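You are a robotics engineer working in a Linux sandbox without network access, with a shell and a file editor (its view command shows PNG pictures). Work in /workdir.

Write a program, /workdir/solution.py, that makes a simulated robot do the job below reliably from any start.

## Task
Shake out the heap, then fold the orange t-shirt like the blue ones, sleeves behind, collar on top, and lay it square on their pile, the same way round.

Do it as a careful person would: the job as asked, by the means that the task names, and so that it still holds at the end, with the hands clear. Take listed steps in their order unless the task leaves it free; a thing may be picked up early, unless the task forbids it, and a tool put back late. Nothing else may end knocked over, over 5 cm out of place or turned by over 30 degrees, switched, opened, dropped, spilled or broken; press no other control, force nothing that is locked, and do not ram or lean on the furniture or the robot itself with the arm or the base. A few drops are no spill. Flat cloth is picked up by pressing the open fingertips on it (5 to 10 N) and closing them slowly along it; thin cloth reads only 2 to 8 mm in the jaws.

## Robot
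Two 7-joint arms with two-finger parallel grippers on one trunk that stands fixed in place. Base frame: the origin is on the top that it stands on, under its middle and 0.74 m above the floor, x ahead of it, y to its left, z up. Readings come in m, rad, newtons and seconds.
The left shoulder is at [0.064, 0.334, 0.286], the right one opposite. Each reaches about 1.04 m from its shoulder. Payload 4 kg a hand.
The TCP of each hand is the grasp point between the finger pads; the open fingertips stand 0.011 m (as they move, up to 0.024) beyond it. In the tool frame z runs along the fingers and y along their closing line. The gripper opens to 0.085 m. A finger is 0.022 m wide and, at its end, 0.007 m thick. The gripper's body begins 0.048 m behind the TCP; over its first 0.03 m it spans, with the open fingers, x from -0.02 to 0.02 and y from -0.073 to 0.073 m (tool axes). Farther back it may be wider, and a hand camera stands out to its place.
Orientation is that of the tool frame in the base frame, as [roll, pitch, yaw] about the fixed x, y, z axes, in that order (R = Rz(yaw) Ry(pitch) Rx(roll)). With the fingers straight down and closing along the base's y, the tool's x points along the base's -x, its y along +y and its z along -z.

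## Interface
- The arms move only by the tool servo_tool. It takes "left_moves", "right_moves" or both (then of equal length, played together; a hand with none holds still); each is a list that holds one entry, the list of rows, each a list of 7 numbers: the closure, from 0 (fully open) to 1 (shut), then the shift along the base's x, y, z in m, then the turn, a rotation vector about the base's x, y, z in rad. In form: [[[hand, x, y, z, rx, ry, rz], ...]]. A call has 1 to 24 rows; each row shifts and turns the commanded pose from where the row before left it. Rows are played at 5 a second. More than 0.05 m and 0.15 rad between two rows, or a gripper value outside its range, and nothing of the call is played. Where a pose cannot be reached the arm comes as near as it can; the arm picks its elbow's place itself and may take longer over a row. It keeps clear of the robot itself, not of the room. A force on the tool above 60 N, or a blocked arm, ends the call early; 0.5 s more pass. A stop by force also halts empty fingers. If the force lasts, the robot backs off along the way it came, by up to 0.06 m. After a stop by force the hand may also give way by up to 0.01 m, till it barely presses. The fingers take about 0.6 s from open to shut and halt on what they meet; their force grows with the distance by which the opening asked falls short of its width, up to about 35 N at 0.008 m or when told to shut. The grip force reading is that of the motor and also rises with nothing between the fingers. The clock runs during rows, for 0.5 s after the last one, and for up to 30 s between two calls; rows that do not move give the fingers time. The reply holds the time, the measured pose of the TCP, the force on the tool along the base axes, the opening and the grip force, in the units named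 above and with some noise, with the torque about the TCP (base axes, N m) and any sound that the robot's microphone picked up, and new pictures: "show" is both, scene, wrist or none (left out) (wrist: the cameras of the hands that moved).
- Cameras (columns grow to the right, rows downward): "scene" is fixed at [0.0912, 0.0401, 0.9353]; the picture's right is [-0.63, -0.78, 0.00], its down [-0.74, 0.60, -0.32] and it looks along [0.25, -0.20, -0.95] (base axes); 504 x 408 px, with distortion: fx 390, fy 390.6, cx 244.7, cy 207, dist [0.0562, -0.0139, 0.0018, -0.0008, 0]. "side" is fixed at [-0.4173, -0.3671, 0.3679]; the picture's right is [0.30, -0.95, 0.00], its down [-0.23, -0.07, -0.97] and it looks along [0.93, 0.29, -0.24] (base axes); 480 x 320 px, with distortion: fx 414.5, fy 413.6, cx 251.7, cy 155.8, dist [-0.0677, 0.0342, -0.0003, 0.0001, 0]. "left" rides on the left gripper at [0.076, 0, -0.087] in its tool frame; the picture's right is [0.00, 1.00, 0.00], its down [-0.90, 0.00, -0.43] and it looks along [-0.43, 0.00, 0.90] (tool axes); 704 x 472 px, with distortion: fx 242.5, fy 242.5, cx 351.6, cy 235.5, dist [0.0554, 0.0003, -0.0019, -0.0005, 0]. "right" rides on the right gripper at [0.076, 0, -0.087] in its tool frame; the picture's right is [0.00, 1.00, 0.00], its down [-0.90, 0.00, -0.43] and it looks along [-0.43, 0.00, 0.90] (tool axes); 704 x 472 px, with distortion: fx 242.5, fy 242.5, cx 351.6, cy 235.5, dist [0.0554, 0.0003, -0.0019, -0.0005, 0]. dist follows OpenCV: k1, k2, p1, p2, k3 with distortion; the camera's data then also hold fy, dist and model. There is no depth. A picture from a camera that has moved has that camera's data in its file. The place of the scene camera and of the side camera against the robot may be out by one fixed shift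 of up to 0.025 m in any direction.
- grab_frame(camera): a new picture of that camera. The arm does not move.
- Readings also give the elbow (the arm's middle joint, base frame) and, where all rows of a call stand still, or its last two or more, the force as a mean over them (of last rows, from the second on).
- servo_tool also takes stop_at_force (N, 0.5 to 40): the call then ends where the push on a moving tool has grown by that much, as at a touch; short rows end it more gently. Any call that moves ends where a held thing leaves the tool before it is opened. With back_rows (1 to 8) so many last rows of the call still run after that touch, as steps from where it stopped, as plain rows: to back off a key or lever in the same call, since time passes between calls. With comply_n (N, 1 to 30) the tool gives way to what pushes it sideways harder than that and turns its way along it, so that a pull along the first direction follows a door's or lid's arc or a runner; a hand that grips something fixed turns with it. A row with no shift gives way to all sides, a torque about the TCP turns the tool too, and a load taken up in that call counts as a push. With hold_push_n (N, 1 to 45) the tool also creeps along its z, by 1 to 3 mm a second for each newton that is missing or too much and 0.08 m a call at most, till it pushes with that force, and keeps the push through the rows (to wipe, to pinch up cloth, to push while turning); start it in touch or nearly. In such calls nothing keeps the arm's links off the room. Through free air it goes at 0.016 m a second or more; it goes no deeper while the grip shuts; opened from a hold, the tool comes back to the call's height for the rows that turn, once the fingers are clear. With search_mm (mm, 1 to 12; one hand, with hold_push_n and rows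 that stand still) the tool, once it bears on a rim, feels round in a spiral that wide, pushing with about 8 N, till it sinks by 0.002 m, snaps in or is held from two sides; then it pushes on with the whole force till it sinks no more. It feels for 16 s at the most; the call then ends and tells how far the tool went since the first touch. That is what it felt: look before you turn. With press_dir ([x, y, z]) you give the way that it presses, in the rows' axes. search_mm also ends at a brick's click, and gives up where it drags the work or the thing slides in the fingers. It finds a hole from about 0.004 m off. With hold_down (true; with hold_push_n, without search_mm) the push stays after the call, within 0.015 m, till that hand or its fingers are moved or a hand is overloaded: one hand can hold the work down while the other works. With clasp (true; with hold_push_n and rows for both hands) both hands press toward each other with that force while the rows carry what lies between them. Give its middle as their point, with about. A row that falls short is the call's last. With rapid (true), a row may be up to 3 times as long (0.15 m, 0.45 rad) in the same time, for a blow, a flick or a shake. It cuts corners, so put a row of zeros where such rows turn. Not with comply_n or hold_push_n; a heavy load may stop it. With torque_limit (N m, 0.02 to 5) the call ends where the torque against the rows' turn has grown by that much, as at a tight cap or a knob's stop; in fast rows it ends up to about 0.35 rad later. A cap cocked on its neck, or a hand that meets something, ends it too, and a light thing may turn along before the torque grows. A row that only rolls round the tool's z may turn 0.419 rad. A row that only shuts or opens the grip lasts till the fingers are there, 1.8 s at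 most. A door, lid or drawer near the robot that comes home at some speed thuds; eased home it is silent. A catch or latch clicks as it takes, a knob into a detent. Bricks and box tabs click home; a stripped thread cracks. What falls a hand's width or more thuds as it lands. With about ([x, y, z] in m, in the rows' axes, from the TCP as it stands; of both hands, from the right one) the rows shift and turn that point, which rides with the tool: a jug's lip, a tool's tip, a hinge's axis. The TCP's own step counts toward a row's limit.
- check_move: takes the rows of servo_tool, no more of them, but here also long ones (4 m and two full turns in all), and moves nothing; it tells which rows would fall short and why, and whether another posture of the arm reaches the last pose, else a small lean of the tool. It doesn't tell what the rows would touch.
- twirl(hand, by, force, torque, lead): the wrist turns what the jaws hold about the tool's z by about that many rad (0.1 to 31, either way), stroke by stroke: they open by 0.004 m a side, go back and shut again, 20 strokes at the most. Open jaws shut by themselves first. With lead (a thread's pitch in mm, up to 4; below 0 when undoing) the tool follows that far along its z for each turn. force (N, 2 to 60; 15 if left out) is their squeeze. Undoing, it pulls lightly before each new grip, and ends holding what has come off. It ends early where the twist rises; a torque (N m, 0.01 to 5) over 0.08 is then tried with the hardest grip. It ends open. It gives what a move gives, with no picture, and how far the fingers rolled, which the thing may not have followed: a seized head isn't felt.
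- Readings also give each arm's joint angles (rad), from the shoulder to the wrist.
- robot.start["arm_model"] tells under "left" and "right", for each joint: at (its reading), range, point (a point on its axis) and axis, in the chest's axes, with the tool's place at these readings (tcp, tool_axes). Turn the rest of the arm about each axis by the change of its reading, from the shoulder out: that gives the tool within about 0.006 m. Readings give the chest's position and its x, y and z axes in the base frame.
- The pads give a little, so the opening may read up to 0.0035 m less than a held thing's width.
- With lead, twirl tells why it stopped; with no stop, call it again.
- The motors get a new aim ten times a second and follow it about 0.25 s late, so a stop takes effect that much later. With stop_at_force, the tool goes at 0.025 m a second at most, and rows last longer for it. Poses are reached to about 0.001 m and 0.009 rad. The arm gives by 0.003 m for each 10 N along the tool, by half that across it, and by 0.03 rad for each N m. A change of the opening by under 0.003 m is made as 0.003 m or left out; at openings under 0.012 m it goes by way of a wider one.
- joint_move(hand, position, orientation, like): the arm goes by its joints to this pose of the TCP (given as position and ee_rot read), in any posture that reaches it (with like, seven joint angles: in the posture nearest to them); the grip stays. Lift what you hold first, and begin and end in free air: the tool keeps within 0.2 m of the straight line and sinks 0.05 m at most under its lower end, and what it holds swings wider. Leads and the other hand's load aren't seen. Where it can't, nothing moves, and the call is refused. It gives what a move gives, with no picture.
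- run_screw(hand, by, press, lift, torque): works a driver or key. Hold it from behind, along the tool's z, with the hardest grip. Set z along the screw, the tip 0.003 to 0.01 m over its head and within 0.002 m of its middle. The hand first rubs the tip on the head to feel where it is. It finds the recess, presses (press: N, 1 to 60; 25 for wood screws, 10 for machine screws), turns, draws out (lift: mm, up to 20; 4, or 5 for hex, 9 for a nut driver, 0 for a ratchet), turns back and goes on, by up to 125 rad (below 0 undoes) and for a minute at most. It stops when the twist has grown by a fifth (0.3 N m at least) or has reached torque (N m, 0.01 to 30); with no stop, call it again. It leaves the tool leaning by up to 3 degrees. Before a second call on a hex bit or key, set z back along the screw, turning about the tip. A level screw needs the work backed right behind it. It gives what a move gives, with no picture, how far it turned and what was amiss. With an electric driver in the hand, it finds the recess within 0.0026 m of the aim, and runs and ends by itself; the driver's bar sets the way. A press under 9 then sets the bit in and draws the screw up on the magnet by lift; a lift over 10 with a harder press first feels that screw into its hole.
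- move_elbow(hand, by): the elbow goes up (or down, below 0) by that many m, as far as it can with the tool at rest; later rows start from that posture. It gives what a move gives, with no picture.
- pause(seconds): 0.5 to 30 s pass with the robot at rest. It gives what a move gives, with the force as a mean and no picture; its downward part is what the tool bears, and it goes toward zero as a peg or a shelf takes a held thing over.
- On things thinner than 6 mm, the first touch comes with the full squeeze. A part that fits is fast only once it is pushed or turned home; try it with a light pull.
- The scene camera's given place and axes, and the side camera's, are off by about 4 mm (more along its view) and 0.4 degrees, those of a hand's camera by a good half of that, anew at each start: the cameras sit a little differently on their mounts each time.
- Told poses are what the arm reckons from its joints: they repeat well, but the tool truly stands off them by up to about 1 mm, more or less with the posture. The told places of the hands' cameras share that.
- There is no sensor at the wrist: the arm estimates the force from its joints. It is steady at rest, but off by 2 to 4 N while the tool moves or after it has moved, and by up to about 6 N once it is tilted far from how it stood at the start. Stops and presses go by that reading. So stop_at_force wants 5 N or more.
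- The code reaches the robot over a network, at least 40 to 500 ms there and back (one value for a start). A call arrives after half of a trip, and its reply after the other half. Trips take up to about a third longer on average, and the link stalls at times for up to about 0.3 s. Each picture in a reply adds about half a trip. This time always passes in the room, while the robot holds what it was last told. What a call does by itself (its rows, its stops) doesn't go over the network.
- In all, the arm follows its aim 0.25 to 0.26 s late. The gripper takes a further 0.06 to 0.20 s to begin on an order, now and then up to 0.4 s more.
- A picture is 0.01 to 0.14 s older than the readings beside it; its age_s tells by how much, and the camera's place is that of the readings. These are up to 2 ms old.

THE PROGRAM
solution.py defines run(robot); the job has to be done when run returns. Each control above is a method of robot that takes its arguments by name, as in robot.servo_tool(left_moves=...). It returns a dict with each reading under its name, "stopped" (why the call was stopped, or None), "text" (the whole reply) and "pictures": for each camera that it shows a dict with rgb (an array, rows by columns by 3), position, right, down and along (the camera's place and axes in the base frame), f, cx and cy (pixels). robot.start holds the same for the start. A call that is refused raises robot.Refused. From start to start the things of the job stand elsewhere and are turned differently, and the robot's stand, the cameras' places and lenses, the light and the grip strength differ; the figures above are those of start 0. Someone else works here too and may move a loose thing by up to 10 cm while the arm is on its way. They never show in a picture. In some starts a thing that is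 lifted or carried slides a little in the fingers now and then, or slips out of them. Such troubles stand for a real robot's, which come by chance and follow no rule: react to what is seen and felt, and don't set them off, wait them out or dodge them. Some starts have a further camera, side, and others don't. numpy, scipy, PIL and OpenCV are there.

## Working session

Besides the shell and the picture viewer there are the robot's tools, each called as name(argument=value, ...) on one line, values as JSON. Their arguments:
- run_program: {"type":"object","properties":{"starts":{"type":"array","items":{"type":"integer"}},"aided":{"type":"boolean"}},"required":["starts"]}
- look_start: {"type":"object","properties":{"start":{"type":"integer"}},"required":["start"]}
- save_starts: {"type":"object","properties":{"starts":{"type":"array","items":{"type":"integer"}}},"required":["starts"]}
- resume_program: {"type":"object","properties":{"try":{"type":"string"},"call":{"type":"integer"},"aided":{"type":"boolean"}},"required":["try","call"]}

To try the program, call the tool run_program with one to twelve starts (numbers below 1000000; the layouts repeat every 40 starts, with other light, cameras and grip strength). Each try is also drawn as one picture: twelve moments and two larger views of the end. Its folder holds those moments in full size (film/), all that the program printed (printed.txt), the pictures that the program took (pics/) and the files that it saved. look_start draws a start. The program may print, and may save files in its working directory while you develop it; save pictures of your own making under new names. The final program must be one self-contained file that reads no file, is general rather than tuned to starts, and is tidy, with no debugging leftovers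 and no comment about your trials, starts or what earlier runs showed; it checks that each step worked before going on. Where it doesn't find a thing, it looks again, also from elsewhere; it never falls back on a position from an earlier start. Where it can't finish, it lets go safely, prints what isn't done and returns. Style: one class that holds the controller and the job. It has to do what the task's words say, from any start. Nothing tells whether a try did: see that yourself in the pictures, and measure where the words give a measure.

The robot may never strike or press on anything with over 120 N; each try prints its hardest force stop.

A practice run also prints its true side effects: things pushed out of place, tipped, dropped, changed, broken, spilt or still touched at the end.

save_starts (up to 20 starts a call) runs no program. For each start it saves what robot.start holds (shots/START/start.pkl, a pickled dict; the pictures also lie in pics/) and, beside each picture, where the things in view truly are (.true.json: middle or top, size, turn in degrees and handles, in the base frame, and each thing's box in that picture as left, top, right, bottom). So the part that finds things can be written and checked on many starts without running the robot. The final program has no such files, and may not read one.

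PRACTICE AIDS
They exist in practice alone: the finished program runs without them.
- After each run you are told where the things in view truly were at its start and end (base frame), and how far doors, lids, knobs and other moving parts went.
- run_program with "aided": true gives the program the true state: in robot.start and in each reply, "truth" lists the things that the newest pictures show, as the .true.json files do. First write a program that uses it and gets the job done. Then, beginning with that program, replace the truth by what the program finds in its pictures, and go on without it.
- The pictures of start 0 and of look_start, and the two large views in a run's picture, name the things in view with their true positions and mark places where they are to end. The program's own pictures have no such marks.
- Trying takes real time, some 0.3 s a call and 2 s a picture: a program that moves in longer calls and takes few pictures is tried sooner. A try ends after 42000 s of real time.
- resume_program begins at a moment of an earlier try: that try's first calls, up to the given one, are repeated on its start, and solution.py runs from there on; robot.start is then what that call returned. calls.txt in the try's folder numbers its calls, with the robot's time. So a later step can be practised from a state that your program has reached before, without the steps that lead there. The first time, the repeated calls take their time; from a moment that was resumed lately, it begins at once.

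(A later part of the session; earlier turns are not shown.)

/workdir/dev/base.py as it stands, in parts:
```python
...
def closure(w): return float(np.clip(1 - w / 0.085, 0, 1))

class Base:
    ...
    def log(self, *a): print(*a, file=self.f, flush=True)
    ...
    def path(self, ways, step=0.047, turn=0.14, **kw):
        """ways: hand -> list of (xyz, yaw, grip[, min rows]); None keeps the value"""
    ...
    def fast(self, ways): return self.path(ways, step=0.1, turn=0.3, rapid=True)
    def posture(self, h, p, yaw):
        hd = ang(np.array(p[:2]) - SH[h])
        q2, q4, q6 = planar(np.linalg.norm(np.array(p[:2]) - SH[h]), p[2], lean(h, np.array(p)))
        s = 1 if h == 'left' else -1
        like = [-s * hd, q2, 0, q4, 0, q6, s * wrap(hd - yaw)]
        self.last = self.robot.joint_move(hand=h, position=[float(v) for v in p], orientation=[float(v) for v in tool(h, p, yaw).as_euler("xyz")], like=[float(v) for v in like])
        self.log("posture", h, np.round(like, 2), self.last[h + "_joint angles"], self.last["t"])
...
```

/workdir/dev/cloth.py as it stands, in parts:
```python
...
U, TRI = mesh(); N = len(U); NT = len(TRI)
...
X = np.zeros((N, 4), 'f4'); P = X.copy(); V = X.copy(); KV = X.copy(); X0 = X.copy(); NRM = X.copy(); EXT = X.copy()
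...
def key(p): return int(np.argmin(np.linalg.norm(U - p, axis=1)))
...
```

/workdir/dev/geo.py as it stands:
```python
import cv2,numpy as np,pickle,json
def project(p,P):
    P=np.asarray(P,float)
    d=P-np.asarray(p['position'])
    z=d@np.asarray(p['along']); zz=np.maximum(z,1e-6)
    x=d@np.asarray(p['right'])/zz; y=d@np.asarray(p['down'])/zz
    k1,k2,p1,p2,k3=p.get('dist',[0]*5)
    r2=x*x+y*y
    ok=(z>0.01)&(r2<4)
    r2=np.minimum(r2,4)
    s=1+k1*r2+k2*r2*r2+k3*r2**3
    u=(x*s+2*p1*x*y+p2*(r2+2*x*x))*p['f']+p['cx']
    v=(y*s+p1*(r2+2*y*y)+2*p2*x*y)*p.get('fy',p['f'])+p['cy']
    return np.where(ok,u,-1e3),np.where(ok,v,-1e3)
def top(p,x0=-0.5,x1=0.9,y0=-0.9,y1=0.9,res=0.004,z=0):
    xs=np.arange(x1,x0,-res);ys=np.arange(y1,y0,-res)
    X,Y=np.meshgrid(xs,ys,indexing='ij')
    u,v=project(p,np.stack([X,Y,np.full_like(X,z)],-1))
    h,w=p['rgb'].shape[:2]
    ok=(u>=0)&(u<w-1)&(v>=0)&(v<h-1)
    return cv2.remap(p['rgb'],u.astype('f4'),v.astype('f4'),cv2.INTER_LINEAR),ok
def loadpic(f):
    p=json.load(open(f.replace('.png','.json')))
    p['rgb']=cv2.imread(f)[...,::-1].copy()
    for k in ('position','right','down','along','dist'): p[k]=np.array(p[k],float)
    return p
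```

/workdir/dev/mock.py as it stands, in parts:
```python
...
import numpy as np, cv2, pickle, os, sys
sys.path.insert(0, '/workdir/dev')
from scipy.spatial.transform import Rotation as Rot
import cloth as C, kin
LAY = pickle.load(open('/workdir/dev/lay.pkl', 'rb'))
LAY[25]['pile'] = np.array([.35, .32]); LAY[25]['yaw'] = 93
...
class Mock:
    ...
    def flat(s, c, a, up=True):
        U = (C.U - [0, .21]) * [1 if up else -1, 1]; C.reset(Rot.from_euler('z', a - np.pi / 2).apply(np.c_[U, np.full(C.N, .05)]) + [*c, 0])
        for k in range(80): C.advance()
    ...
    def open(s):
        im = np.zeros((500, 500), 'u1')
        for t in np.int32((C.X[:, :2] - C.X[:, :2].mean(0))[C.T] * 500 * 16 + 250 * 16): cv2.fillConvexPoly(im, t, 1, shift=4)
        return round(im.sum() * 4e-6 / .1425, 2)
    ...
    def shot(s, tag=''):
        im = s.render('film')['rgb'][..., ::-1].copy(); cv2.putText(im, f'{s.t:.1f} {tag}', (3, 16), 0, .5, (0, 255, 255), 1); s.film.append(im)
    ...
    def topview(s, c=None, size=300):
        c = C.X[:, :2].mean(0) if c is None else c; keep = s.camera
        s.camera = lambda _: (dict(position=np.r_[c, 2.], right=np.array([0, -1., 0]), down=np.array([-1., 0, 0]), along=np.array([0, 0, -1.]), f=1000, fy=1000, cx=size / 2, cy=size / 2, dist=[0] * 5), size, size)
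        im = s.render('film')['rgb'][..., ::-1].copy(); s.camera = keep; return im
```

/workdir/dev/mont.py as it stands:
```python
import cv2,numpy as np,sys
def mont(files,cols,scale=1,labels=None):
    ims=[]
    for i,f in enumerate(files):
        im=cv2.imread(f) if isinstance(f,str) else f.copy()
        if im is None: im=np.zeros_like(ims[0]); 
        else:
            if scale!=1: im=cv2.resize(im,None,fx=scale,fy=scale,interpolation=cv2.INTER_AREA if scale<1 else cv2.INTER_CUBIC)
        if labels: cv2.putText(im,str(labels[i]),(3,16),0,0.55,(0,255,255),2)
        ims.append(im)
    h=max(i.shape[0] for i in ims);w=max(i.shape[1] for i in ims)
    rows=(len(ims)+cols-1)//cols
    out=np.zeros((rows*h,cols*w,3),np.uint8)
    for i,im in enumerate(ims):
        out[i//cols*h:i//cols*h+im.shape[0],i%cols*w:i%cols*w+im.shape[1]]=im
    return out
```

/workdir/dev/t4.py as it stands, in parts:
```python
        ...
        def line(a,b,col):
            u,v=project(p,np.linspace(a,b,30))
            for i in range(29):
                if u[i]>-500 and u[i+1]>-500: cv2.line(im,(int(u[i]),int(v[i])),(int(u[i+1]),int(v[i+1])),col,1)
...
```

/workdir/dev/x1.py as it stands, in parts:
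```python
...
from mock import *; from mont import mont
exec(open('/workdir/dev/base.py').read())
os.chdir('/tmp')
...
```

View /workdir/v/a.png

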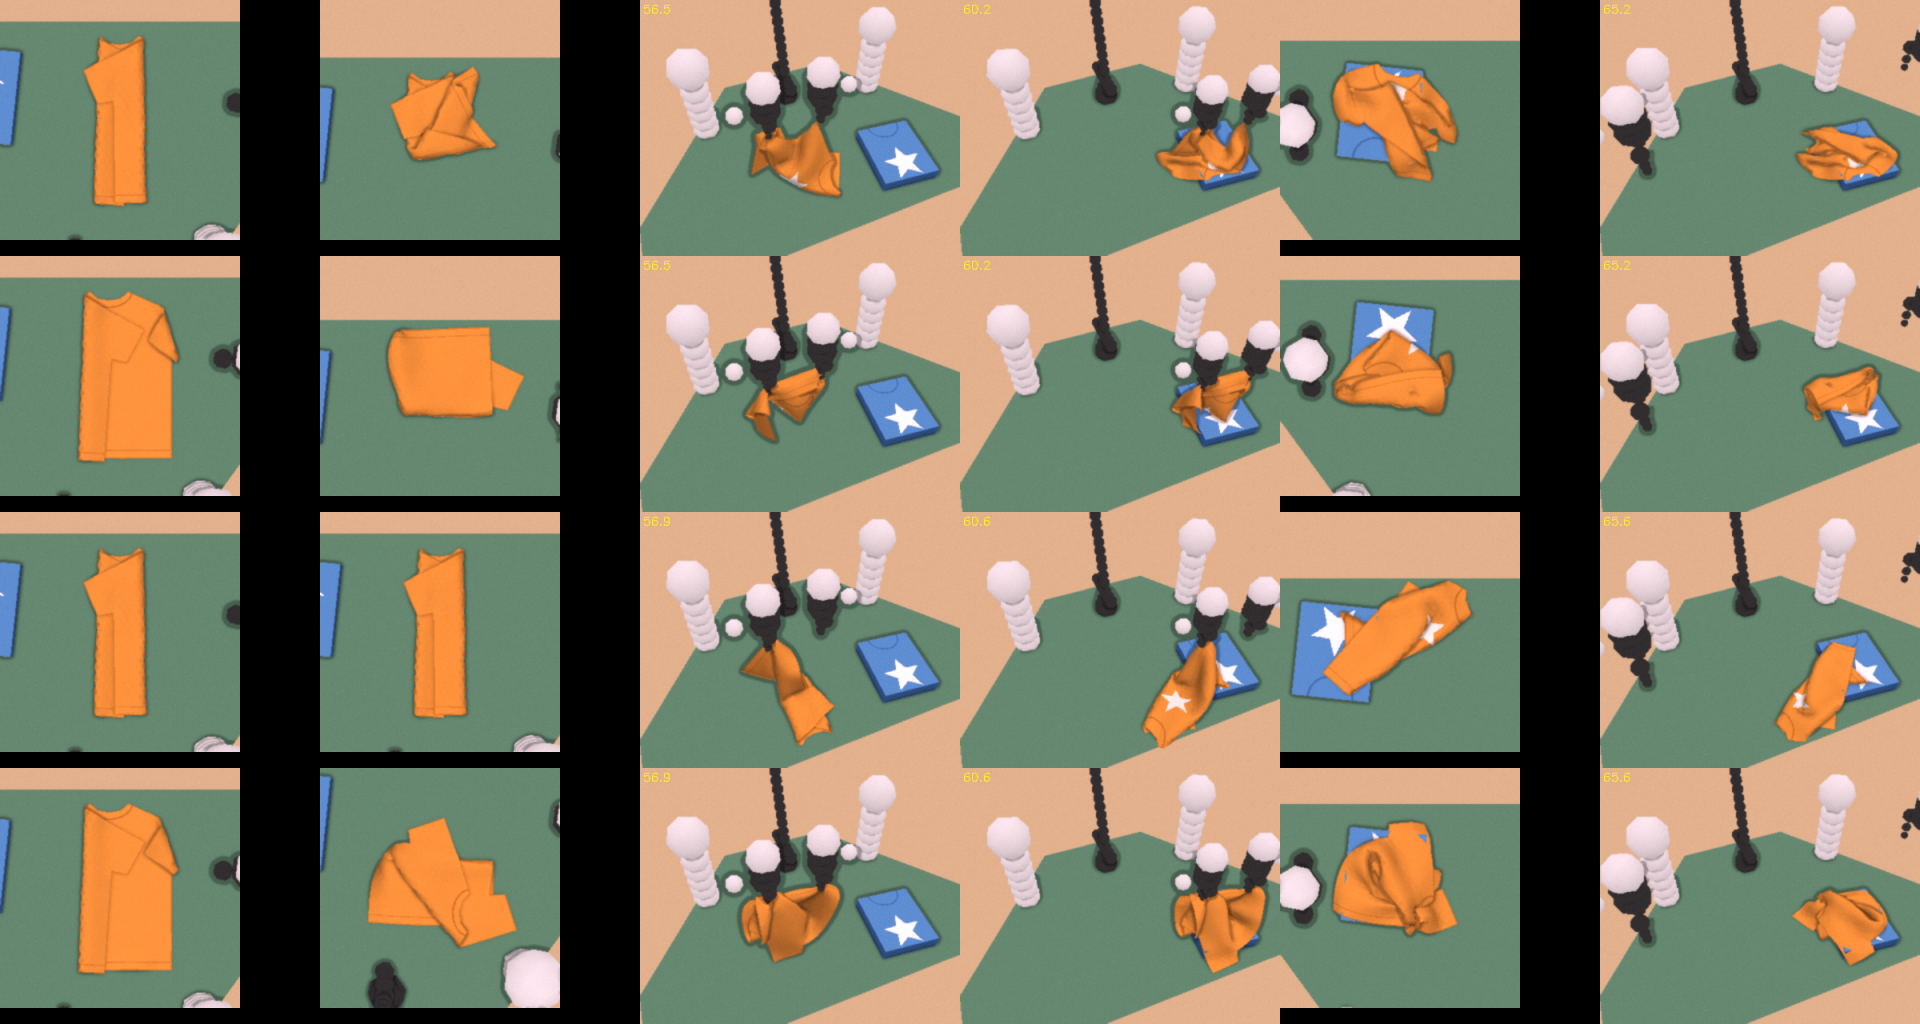

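```bash
cd /workdir; cat > dev/x2.py <<'E'
import sys,time; sys.path.insert(0,'/workdir/dev')
from mock import *; from mont import mont
exec(open('/workdir/dev/base.py').read())
os.chdir('/tmp')
ims=[]
bend=float(sys.argv[1])
for mode in ('hem','col','side'):
    m=Mock(32,heap=False,bend=bend); m.flat((.37,-.1),0.,False); b=Base(m); t0=time.time()
    for h,y in (('left',.4),('right',-.4)): b.posture(h,[.4,y,.3],0.)
    def P(x,y,z): return np.array([O[0]+y,x+O[1],z])
    def org(): i=C.key((0,.2)); return C.X[i,:2]-[C.U[i,1],C.U[i,0]]
    O=org()
    def pinch(at,yaw,w=.04):
        b.fast({h:[(np.r_[p[:2],.12],yaw[h],closure(w))] for h,p in at.items()})
        b.path({h:[(np.r_[p[:2],.025],None,None),(np.r_[p[:2],.0255],None,1),(None,None,1,2)] for h,p in at.items()})
    def park(): b.fast({'left':[([.4,.4,.3],None,0)],'right':[([.4,-.4,.3],None,0)]}); m.film.append(m.topview())
    for s in (1,-1):
        K={'left':(.147,.015),'right':(.212,.315)}
        pinch({h:P(s*x,y,0) for h,(x,y) in K.items()},{h:0. for h in K},.03)
        f=.1
        b.path({h:[(P(s*(f+(x-f)*np.cos(a)),y,.026+(x-f)*.6*np.sin(a)+.01*a/np.pi),None,1,1) for a in np.linspace(0,np.pi,9)[1:]]+[(None,None,closure(.025)),(P(s*(2*f-x),y,.12),None,None)] for h,(x,y) in K.items()})
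        park(); print(org()-O); O=org()
    def edges(y):
        k=abs(C.X[:,0]-O[0]-y)<.015; return {'left':C.X[k,1].max()-O[1]-.012,'right':C.X[k,1].min()-O[1]+.012}
    yaw={'left':np.pi/2,'right':-np.pi/2}
    y0,y1=(.02,.375) if mode=='hem' else (.375,.02); X=edges(y0); print(X)
    pinch({h:P(x,y0,0) for h,x in X.items()},{h:0 for h in X} if mode=='x' else yaw,.035)
    b.path({h:[(P(x,(y0+y1)/2+(y0-y1)/2*np.cos(a),.026+.12*np.sin(a)+.02*a/np.pi),None,1,1) for a in np.linspace(0,np.pi,15)[1:]]+[(None,None,closure(.025)),(P(x,y1,.14),None,None)] for h,x in X.items()})
    park(); X=edges(y1); print(X,C.X[:,2].max(),np.ptp(C.X[:,:2],axis=0))
    ex,ey=C.BOX[1,:2],C.BOX[2,:2]
    Q=lambda x,y,z:np.r_[m.pc+ex*x+ey*y,z]
    if mode!='side':
        pinch({h:P(x,y1,0) for h,x in X.items()},yaw,.06)
        b.path({h:[(P(x,.2,.24),None,1,8),(None,None,1,3)] for h,x in X.items()}); m.shot()
        b.path({h:[(Q(x,-.1,.27),None,1,8),(Q(x,-.09,.24),None,1,2),(Q(x,-.0,.17),None,1,4)] for h,x in X.items()}); m.shot()
        b.path({h:[(Q(x,.075,.075),None,1,4),(None,None,closure(.03)),(Q(x,.075,.16),None,None)] for h,x in X.items()})
    else:
        Y={'left':.02,'right':.17}; x=edges(.1)['left']
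        pinch({h:P(x,y,0) for h,y in Y.items()},{'left':-np.pi,'right':0},.05)
        b.path({h:[(P(x+.03,y,.085),None,1,3),(Q(-.05,.095-y,.085),None,1,8)] for h,y in Y.items()}); m.shot()
        b.path({h:[(Q(.085,.095-y,.075),None,1,8)] for h,y in Y.items()}); m.shot()
        b.path({h:[(None,None,closure(.03)),(Q(.085,.095-y,.16),None,None)] for h,y in Y.items()})
    b.fast({'left':[([.3,.6,.3],None,0)],'right':[([.4,-.4,.3],None,0)]}); m.film.append(m.topview()); m.shot()
    ims+=m.film[1:]; print(time.time()-t0,m.t,[n[1][:20] for n in m.notes[:5]],C.X[:,2].max())
cv2.imwrite(f'/workdir/v/x{bend}.png',mont(ims,6,.8))
E
python3 dev/x2.py 0.015 & python3 dev/x2.py 0.025; wait; python3 -c "
import cv2,numpy as np
cv2.imwrite('v/a.png',np.vstack([cv2.imread('v/x0.015.png'),cv2.imread('v/x0.025.png')]))"
```

```text
[-0.00100559  0.01146684]
[-0.00079378 -0.01327563]
{'left': np.float64(0.07311241018118625), 'right': np.float64(-0.14229838881550066)}
{'left': np.float64(0.08830931122878855), 'right': np.float64(-0.14377345476207964)} 0.044607267 [0.23843902 0.33066458]
39.16327667236328 64.00000000000064 [] 0.08595913
[-0.00100321  0.01145642]
[-0.00081015 -0.01324688]
{'left': np.float64(0.05962196426930194), 'right': np.float64(-0.07999247644005056)}
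{'left': np.float64(0.15331060501279598), 'right': np.float64(-0.13591935072002642)} 0.04137647 [0.2499384 0.3167537]
15.758121967315674 64.00000000000064 ['HIT left-right -0.00'] 0.0810317
[-0.0010049   0.01146091]
[-0.00081003 -0.01321579]
{'left': np.float64(0.05959740715565448), 'right': np.float64(-0.07994032237587209)}
{'left': np.float64(0.15334537687244182), 'right': np.float64(-0.1358736190563225)} 0.041350383 [0.24985582 0.3168084 ]
13.327122926712036 64.40000000000062 ['HIT left-right -0.00'] 0.0649902
[-0.00101617  0.0116717 ]
[-0.00054494 -0.01318175]
{'left': np.float64(0.07259299109222656), 'right': np.float64(-0.07594239298162694)}
{'left': np.float64(0.08300965294705992), 'right': np.float64(-0.08807071629820104)} 0.04089652 [0.23118255 0.21282002]
44.12133193016052 63.80000000000064 ['HIT left-right -0.00'] 0.08223476
[-0.00101754  0.01166826]
[-0.00062558 -0.01307952]
{'left': np.float64(0.05424597548784976), 'right': np.float64(-0.0823550629979157)}
{'left': np.float64(0.111554507785461), 'right': np.float64(-0.14165578368959658)} 0.035844814 [0.24939337 0.27780968]
27.399999618530273 64.00000000000064 ['HIT left-right -0.00', 'press right 25 N at '] 0.087994084
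[-0.00101566  0.01166659]
[-0.00057241 -0.01311711]
{'left': np.float64(0.05654385375323062), 'right': np.float64(-0.0812707278495812)}
{'left': np.float64(0.08916463546569747), 'right': np.float64(-0.14081815216598742)} 0.03684585 [0.25265813 0.25626078]
36.04673457145691 64.40000000000062 ['HIT left-right -0.00'] 0.07794322
```

View /workdir/v/a.png

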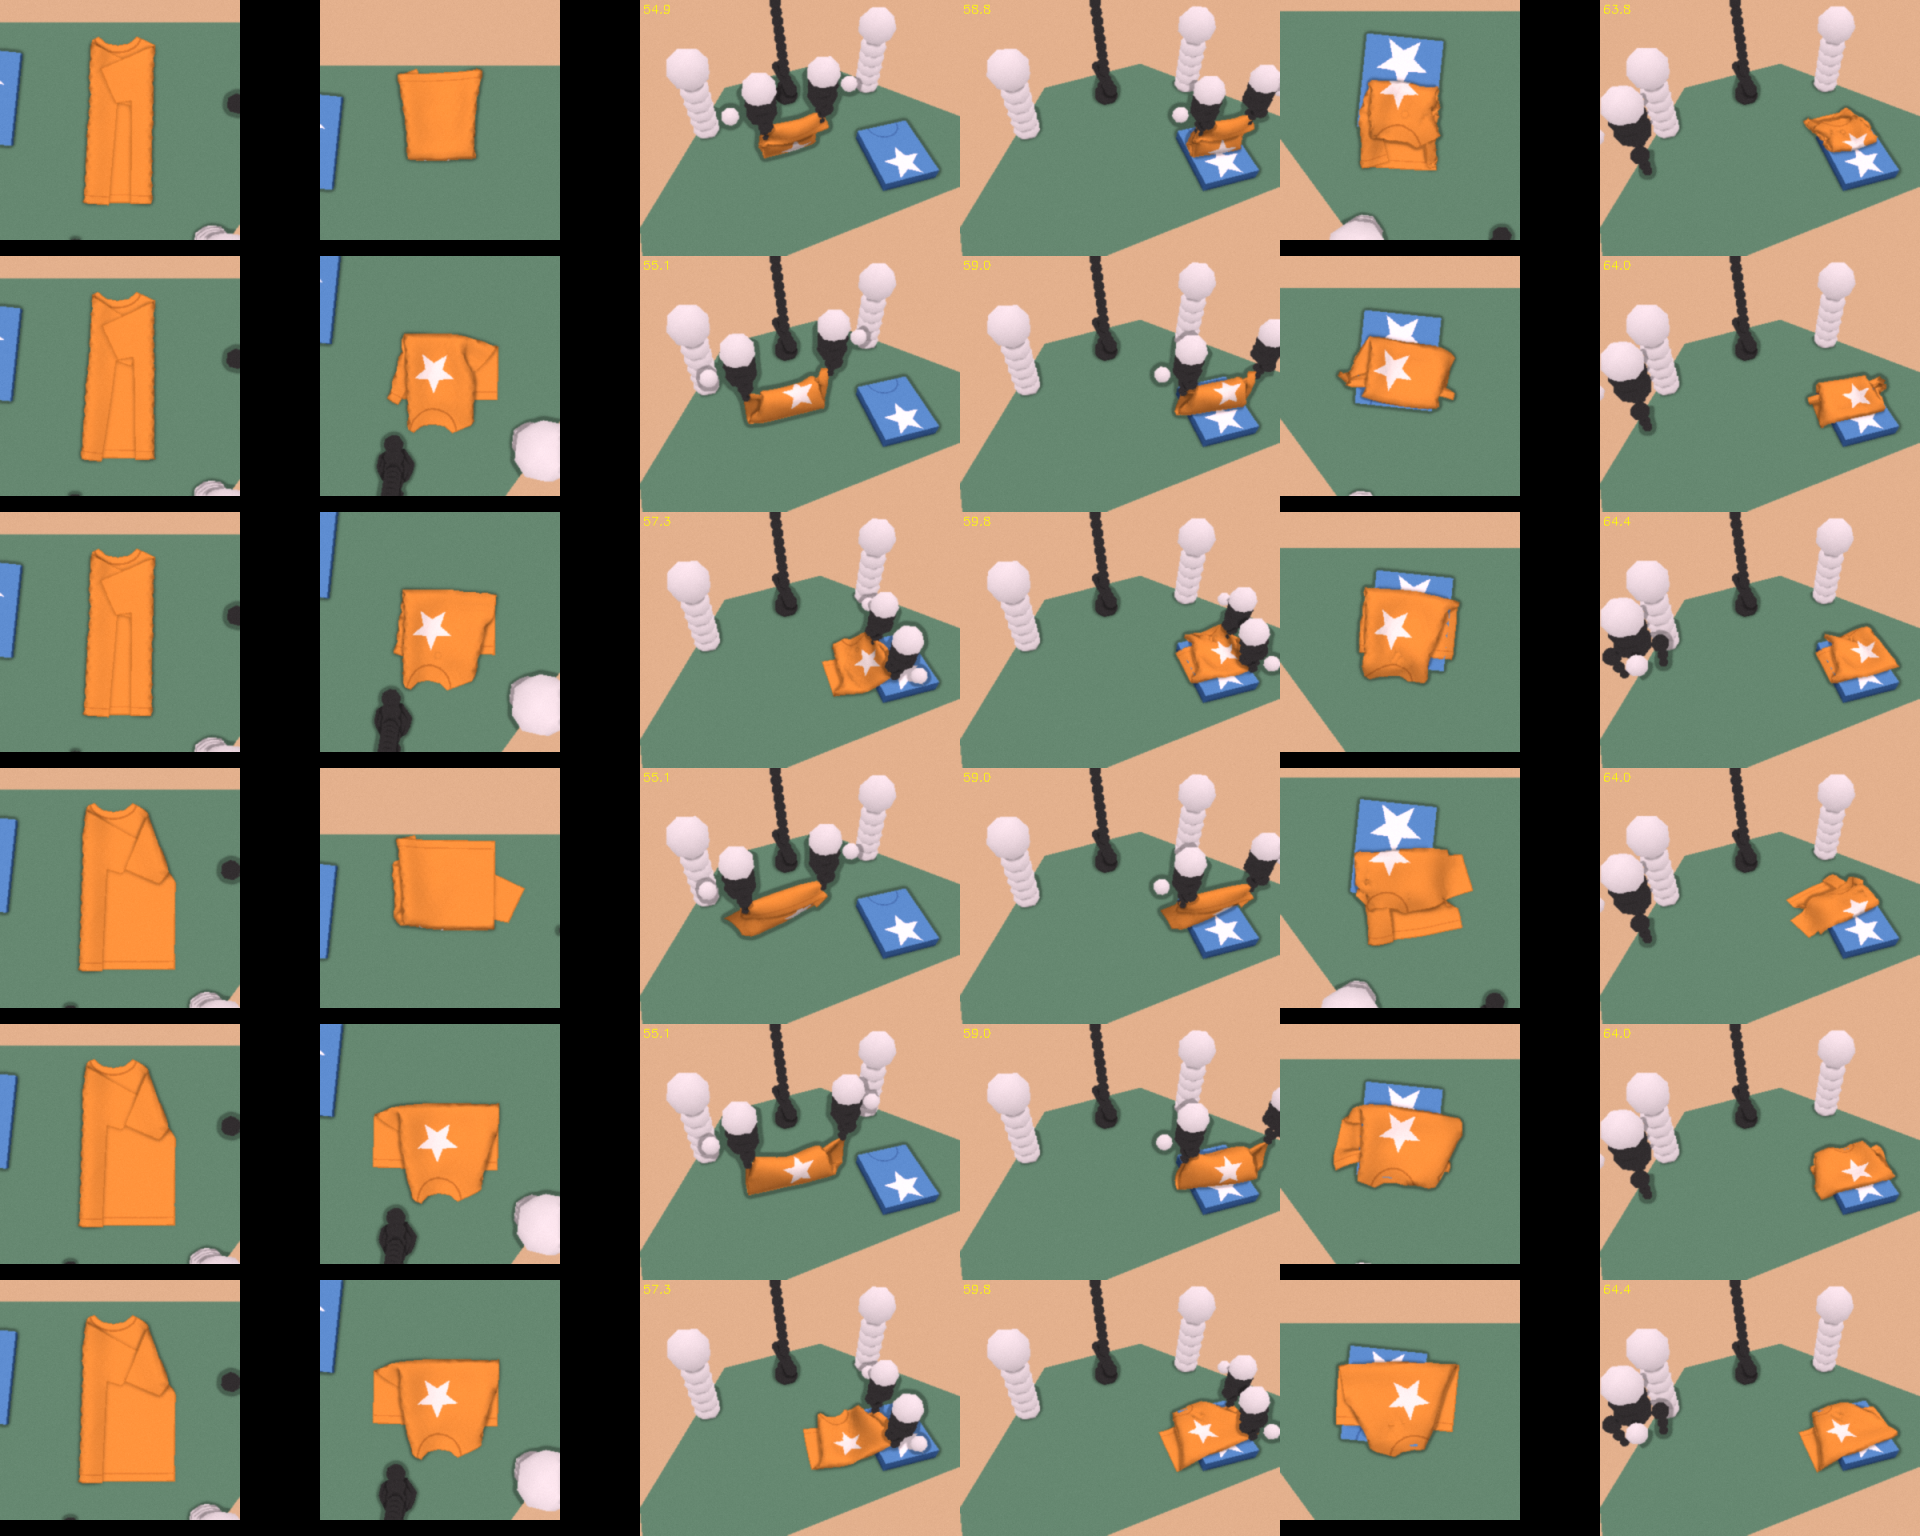

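```bash
cd /workdir; ls runs/005_start34/pics runs/005_start24/pics | tr '\n' ' '; python3 - <<'E'
import sys; sys.path.insert(0,'dev')
from mont import *
z=lambda f,a,b,c,d,k:cv2.resize(cv2.imread(f)[a:b,c:d],None,fx=k,fy=k,interpolation=cv2.INTER_CUBIC)
import glob
ims=[z('runs/005_start32/pics/062_right.png',40,270,240,490,2.5),z('runs/005_start32/pics/047_right.png',40,270,240,490,2.5),z('runs/005_start32/pics/033_right.png',40,270,240,490,2.5),
z('runs/005_start32/pics/052_left.png',100,400,200,500,2),z('runs/005_start32/pics/053_right.png',100,400,200,500,2),z('runs/005_start32/pics/057_side.png',0,230,150,400,2.5)]
cv2.imwrite('v/a.png',mont(ims,3))
E
grep -A1 -E "laid|looked" runs/005_start34/log.txt | cut -c1-220 | tail -8
```

```text
runs/005_start24/pics: 000_left.json 000_left.png 000_right.json 000_right.png 000_scene.json 000_scene.png 000_side.json 000_side.png 007_right.json 007_right.png 012_right.json 012_right.png 016_side.json 016_side.png 018_left.json 018_left.png 023_left.json 023_left.png 027_side.json 027_side.png 032_right.json 032_right.png 036_left.json 036_left.png 037_right.json 037_right.png 041_side.json 041_side.png 046_right.json 046_right.png  runs/005_start34/pics: 000_left.json 000_left.png 000_right.json 000_right.png 000_scene.json 000_scene.png 000_side.json 000_side.png 008_right.json 008_right.png 012_right.json 012_right.png 016_side.json 016_side.png 019_left.json 019_left.png 023_left.json 023_left.png 027_side.json 027_side.png 032_right.json 032_right.png 036_left.json 036_left.png 037_right.json 037_right.png 041_side.json 041_side.png 046_right.json 046_right.png 051_left.json 051_left.png 052_right.json 052_right.png 056_side.json 056_side.png 061_right.json 061_right.png --
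[89.7 / 2998s] looked flat l [0.3302, 0.4204, 0.3495] F[3.6, -1.7, -0.8] w0.0848 r [0.3907, 0.0391, 0.4185] F[-0.7, -0.3, 1.2] w0.0853
depth [-0.007  0.001  0.008  0.022]
--
[118.7 / 3478s] laid l [0.4848, 0.1817, 0.1003] F[3.6, -1.3, 1.0] w0.04 r [0.4847, -0.1037, 0.1009] F[0.0, -0.3, -0.5] w0.0408
  text: ['stops so far: 2, the hardest at 74 N']
--
[121.7 / 3490s] looked flat l [0.3295, 0.4198, 0.3494] F[0.5, -1.6, 1.1] w0.0853 r [0.3546, 0.0384, 0.4192] F[-0.2, -1.5, 1.9] w0.0848
```

View /workdir/v/a.png

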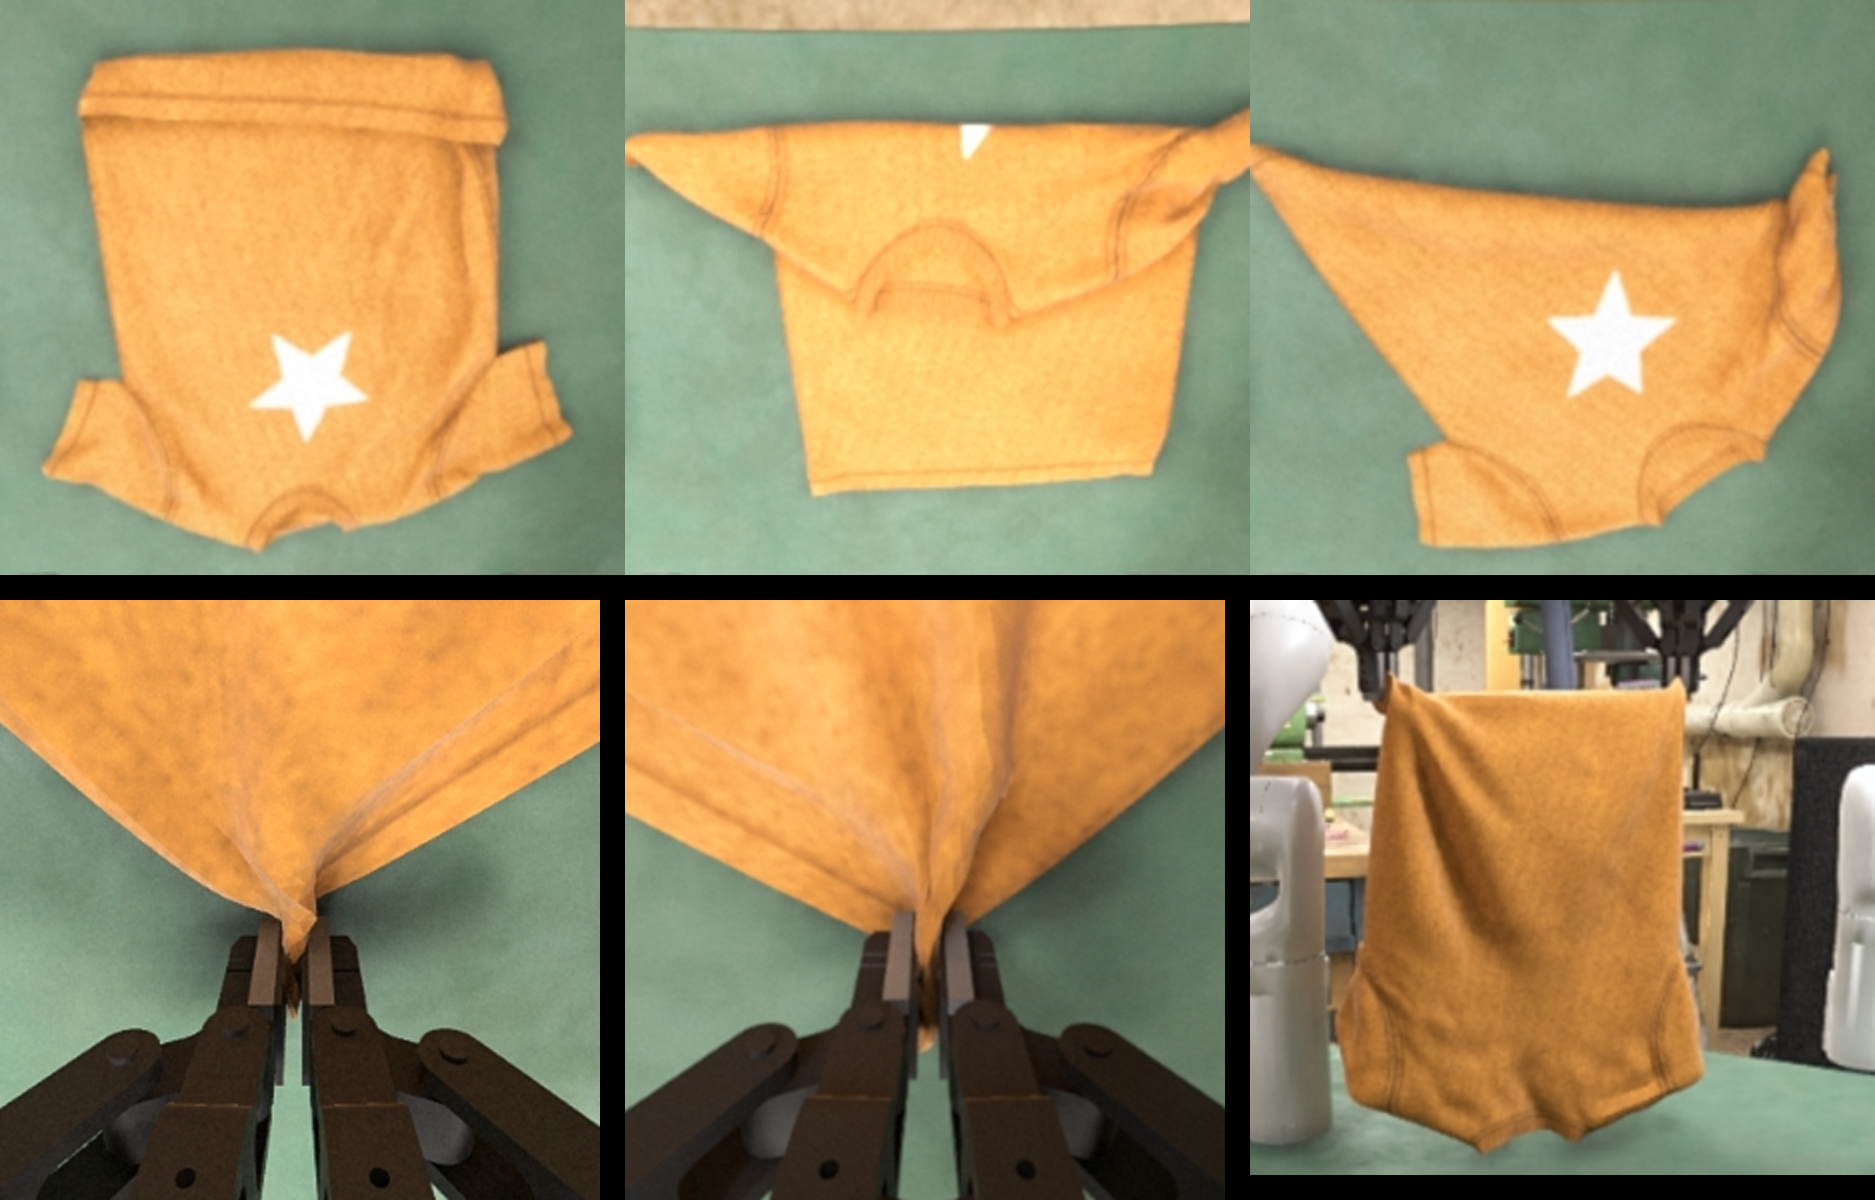

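```bash
cd /workdir; cat > dev/t5.py <<'E'
import sys; sys.path.insert(0,'dev')
from geo import *; from mont import *
import pickle,glob
L=pickle.load(open('dev/lay.pkl','rb'))
fs=sorted(glob.glob('shots/*/pics/000_left.png')+glob.glob('shots/*/pics/000_right.png')+glob.glob('runs/00[45]*/pics/0[0-9][1-9]_right.png')[::3])
canvas=np.zeros((700,900,3),'u1'); refs=[]
for f in fs:
    p=loadpic(f); im,ok=top(p,0.0,0.6,-0.4,0.5,0.004)
    c=np.log(cv2.GaussianBlur(im,(3,3),0).astype('f4')+8); ab=np.stack([c[...,0]-c[...,1],c[...,2]-c[...,1]],-1)
    g=ok&(ab[...,0]<-.12)&(ab[...,1]<.0)&(im[...,1]>45)
    if g.sum()<3000: continue
    ref=np.median(ab[g],0); refs.append([*ref,np.median(im[g][:,1])]); d=(ab-ref)[ok][::7]; col=im[ok][::7]
    canvas[np.clip(350-d[:,1]*280,0,699).astype(int),np.clip(300+d[:,0]*400,0,899).astype(int)]=col[:,::-1]
for a in np.arange(-.5,1.6,.25): cv2.line(canvas,(int(300+a*400),0),(int(300+a*400),699),(60,60,60)); cv2.putText(canvas,str(a),(int(300+a*400),12),0,.4,(255,255,255))
for b in np.arange(-1,1.3,.25): cv2.line(canvas,(0,int(350-b*280)),(899,int(350-b*280)),(60,60,60)); cv2.putText(canvas,str(b),(0,int(350-b*280)),0,.4,(255,255,255))
refs=np.array(refs); print(len(refs),refs.min(0),np.median(refs,0),refs.max(0)); cv2.imwrite('v/a.png',canvas)
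E
python3 dev/t5.py
```

```text
92 [ -0.34110737  -0.22154236 111.        ] [-1.96949005e-01 -1.51344538e-01  1.54000000e+02] [-1.34387016e-01 -5.88402748e-02  2.18000000e+02]
```

View /workdir/v/a.png

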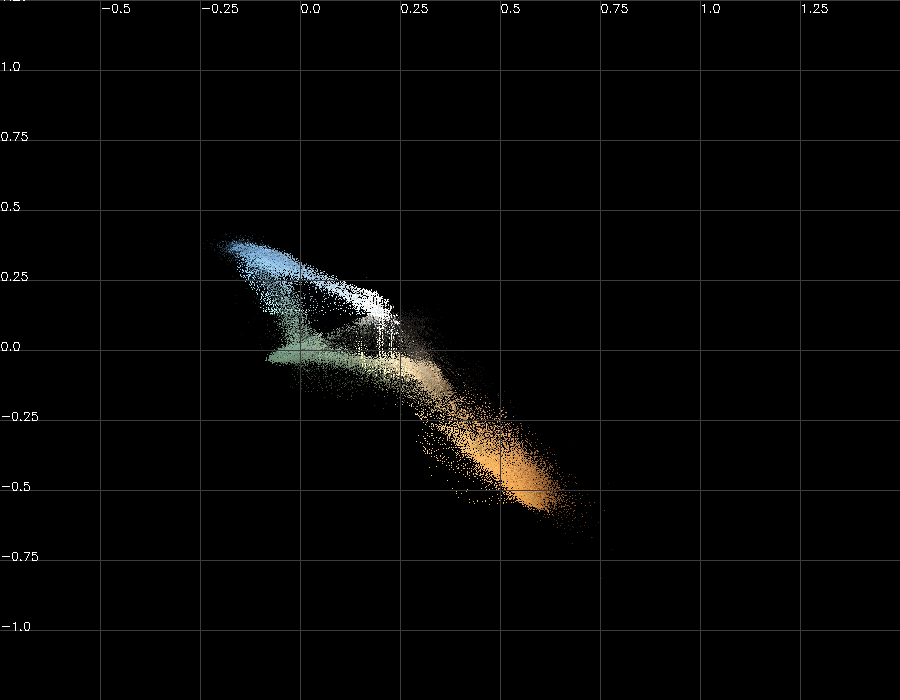

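```bash
cd /workdir; ls; ls dev; wc -l dev/*.py
```

```text
dev
pics
runs
shots
solution.py
start0
v
base.py
cloth.py
e1.py
e2.py
e3.py
geo.py
jit.py
kin.py
lay.pkl
mock.py
mock0.py
mont.py
t1.py
t2.py
t3.py
t4.py
t5.py
vis.py
x1.py
x2.py
  114 dev/base.py
  203 dev/cloth.py
   16 dev/e1.py
   35 dev/e2.py
   81 dev/e3.py
   26 dev/geo.py
  154 dev/jit.py
   40 dev/kin.py
  196 dev/mock.py
   26 dev/mock0.py
   16 dev/mont.py
    9 dev/t1.py
   20 dev/t2.py
   26 dev/t3.py
   21 dev/t4.py
   16 dev/t5.py
   23 dev/vis.py
   26 dev/x1.py
   45 dev/x2.py
 1093 total
```

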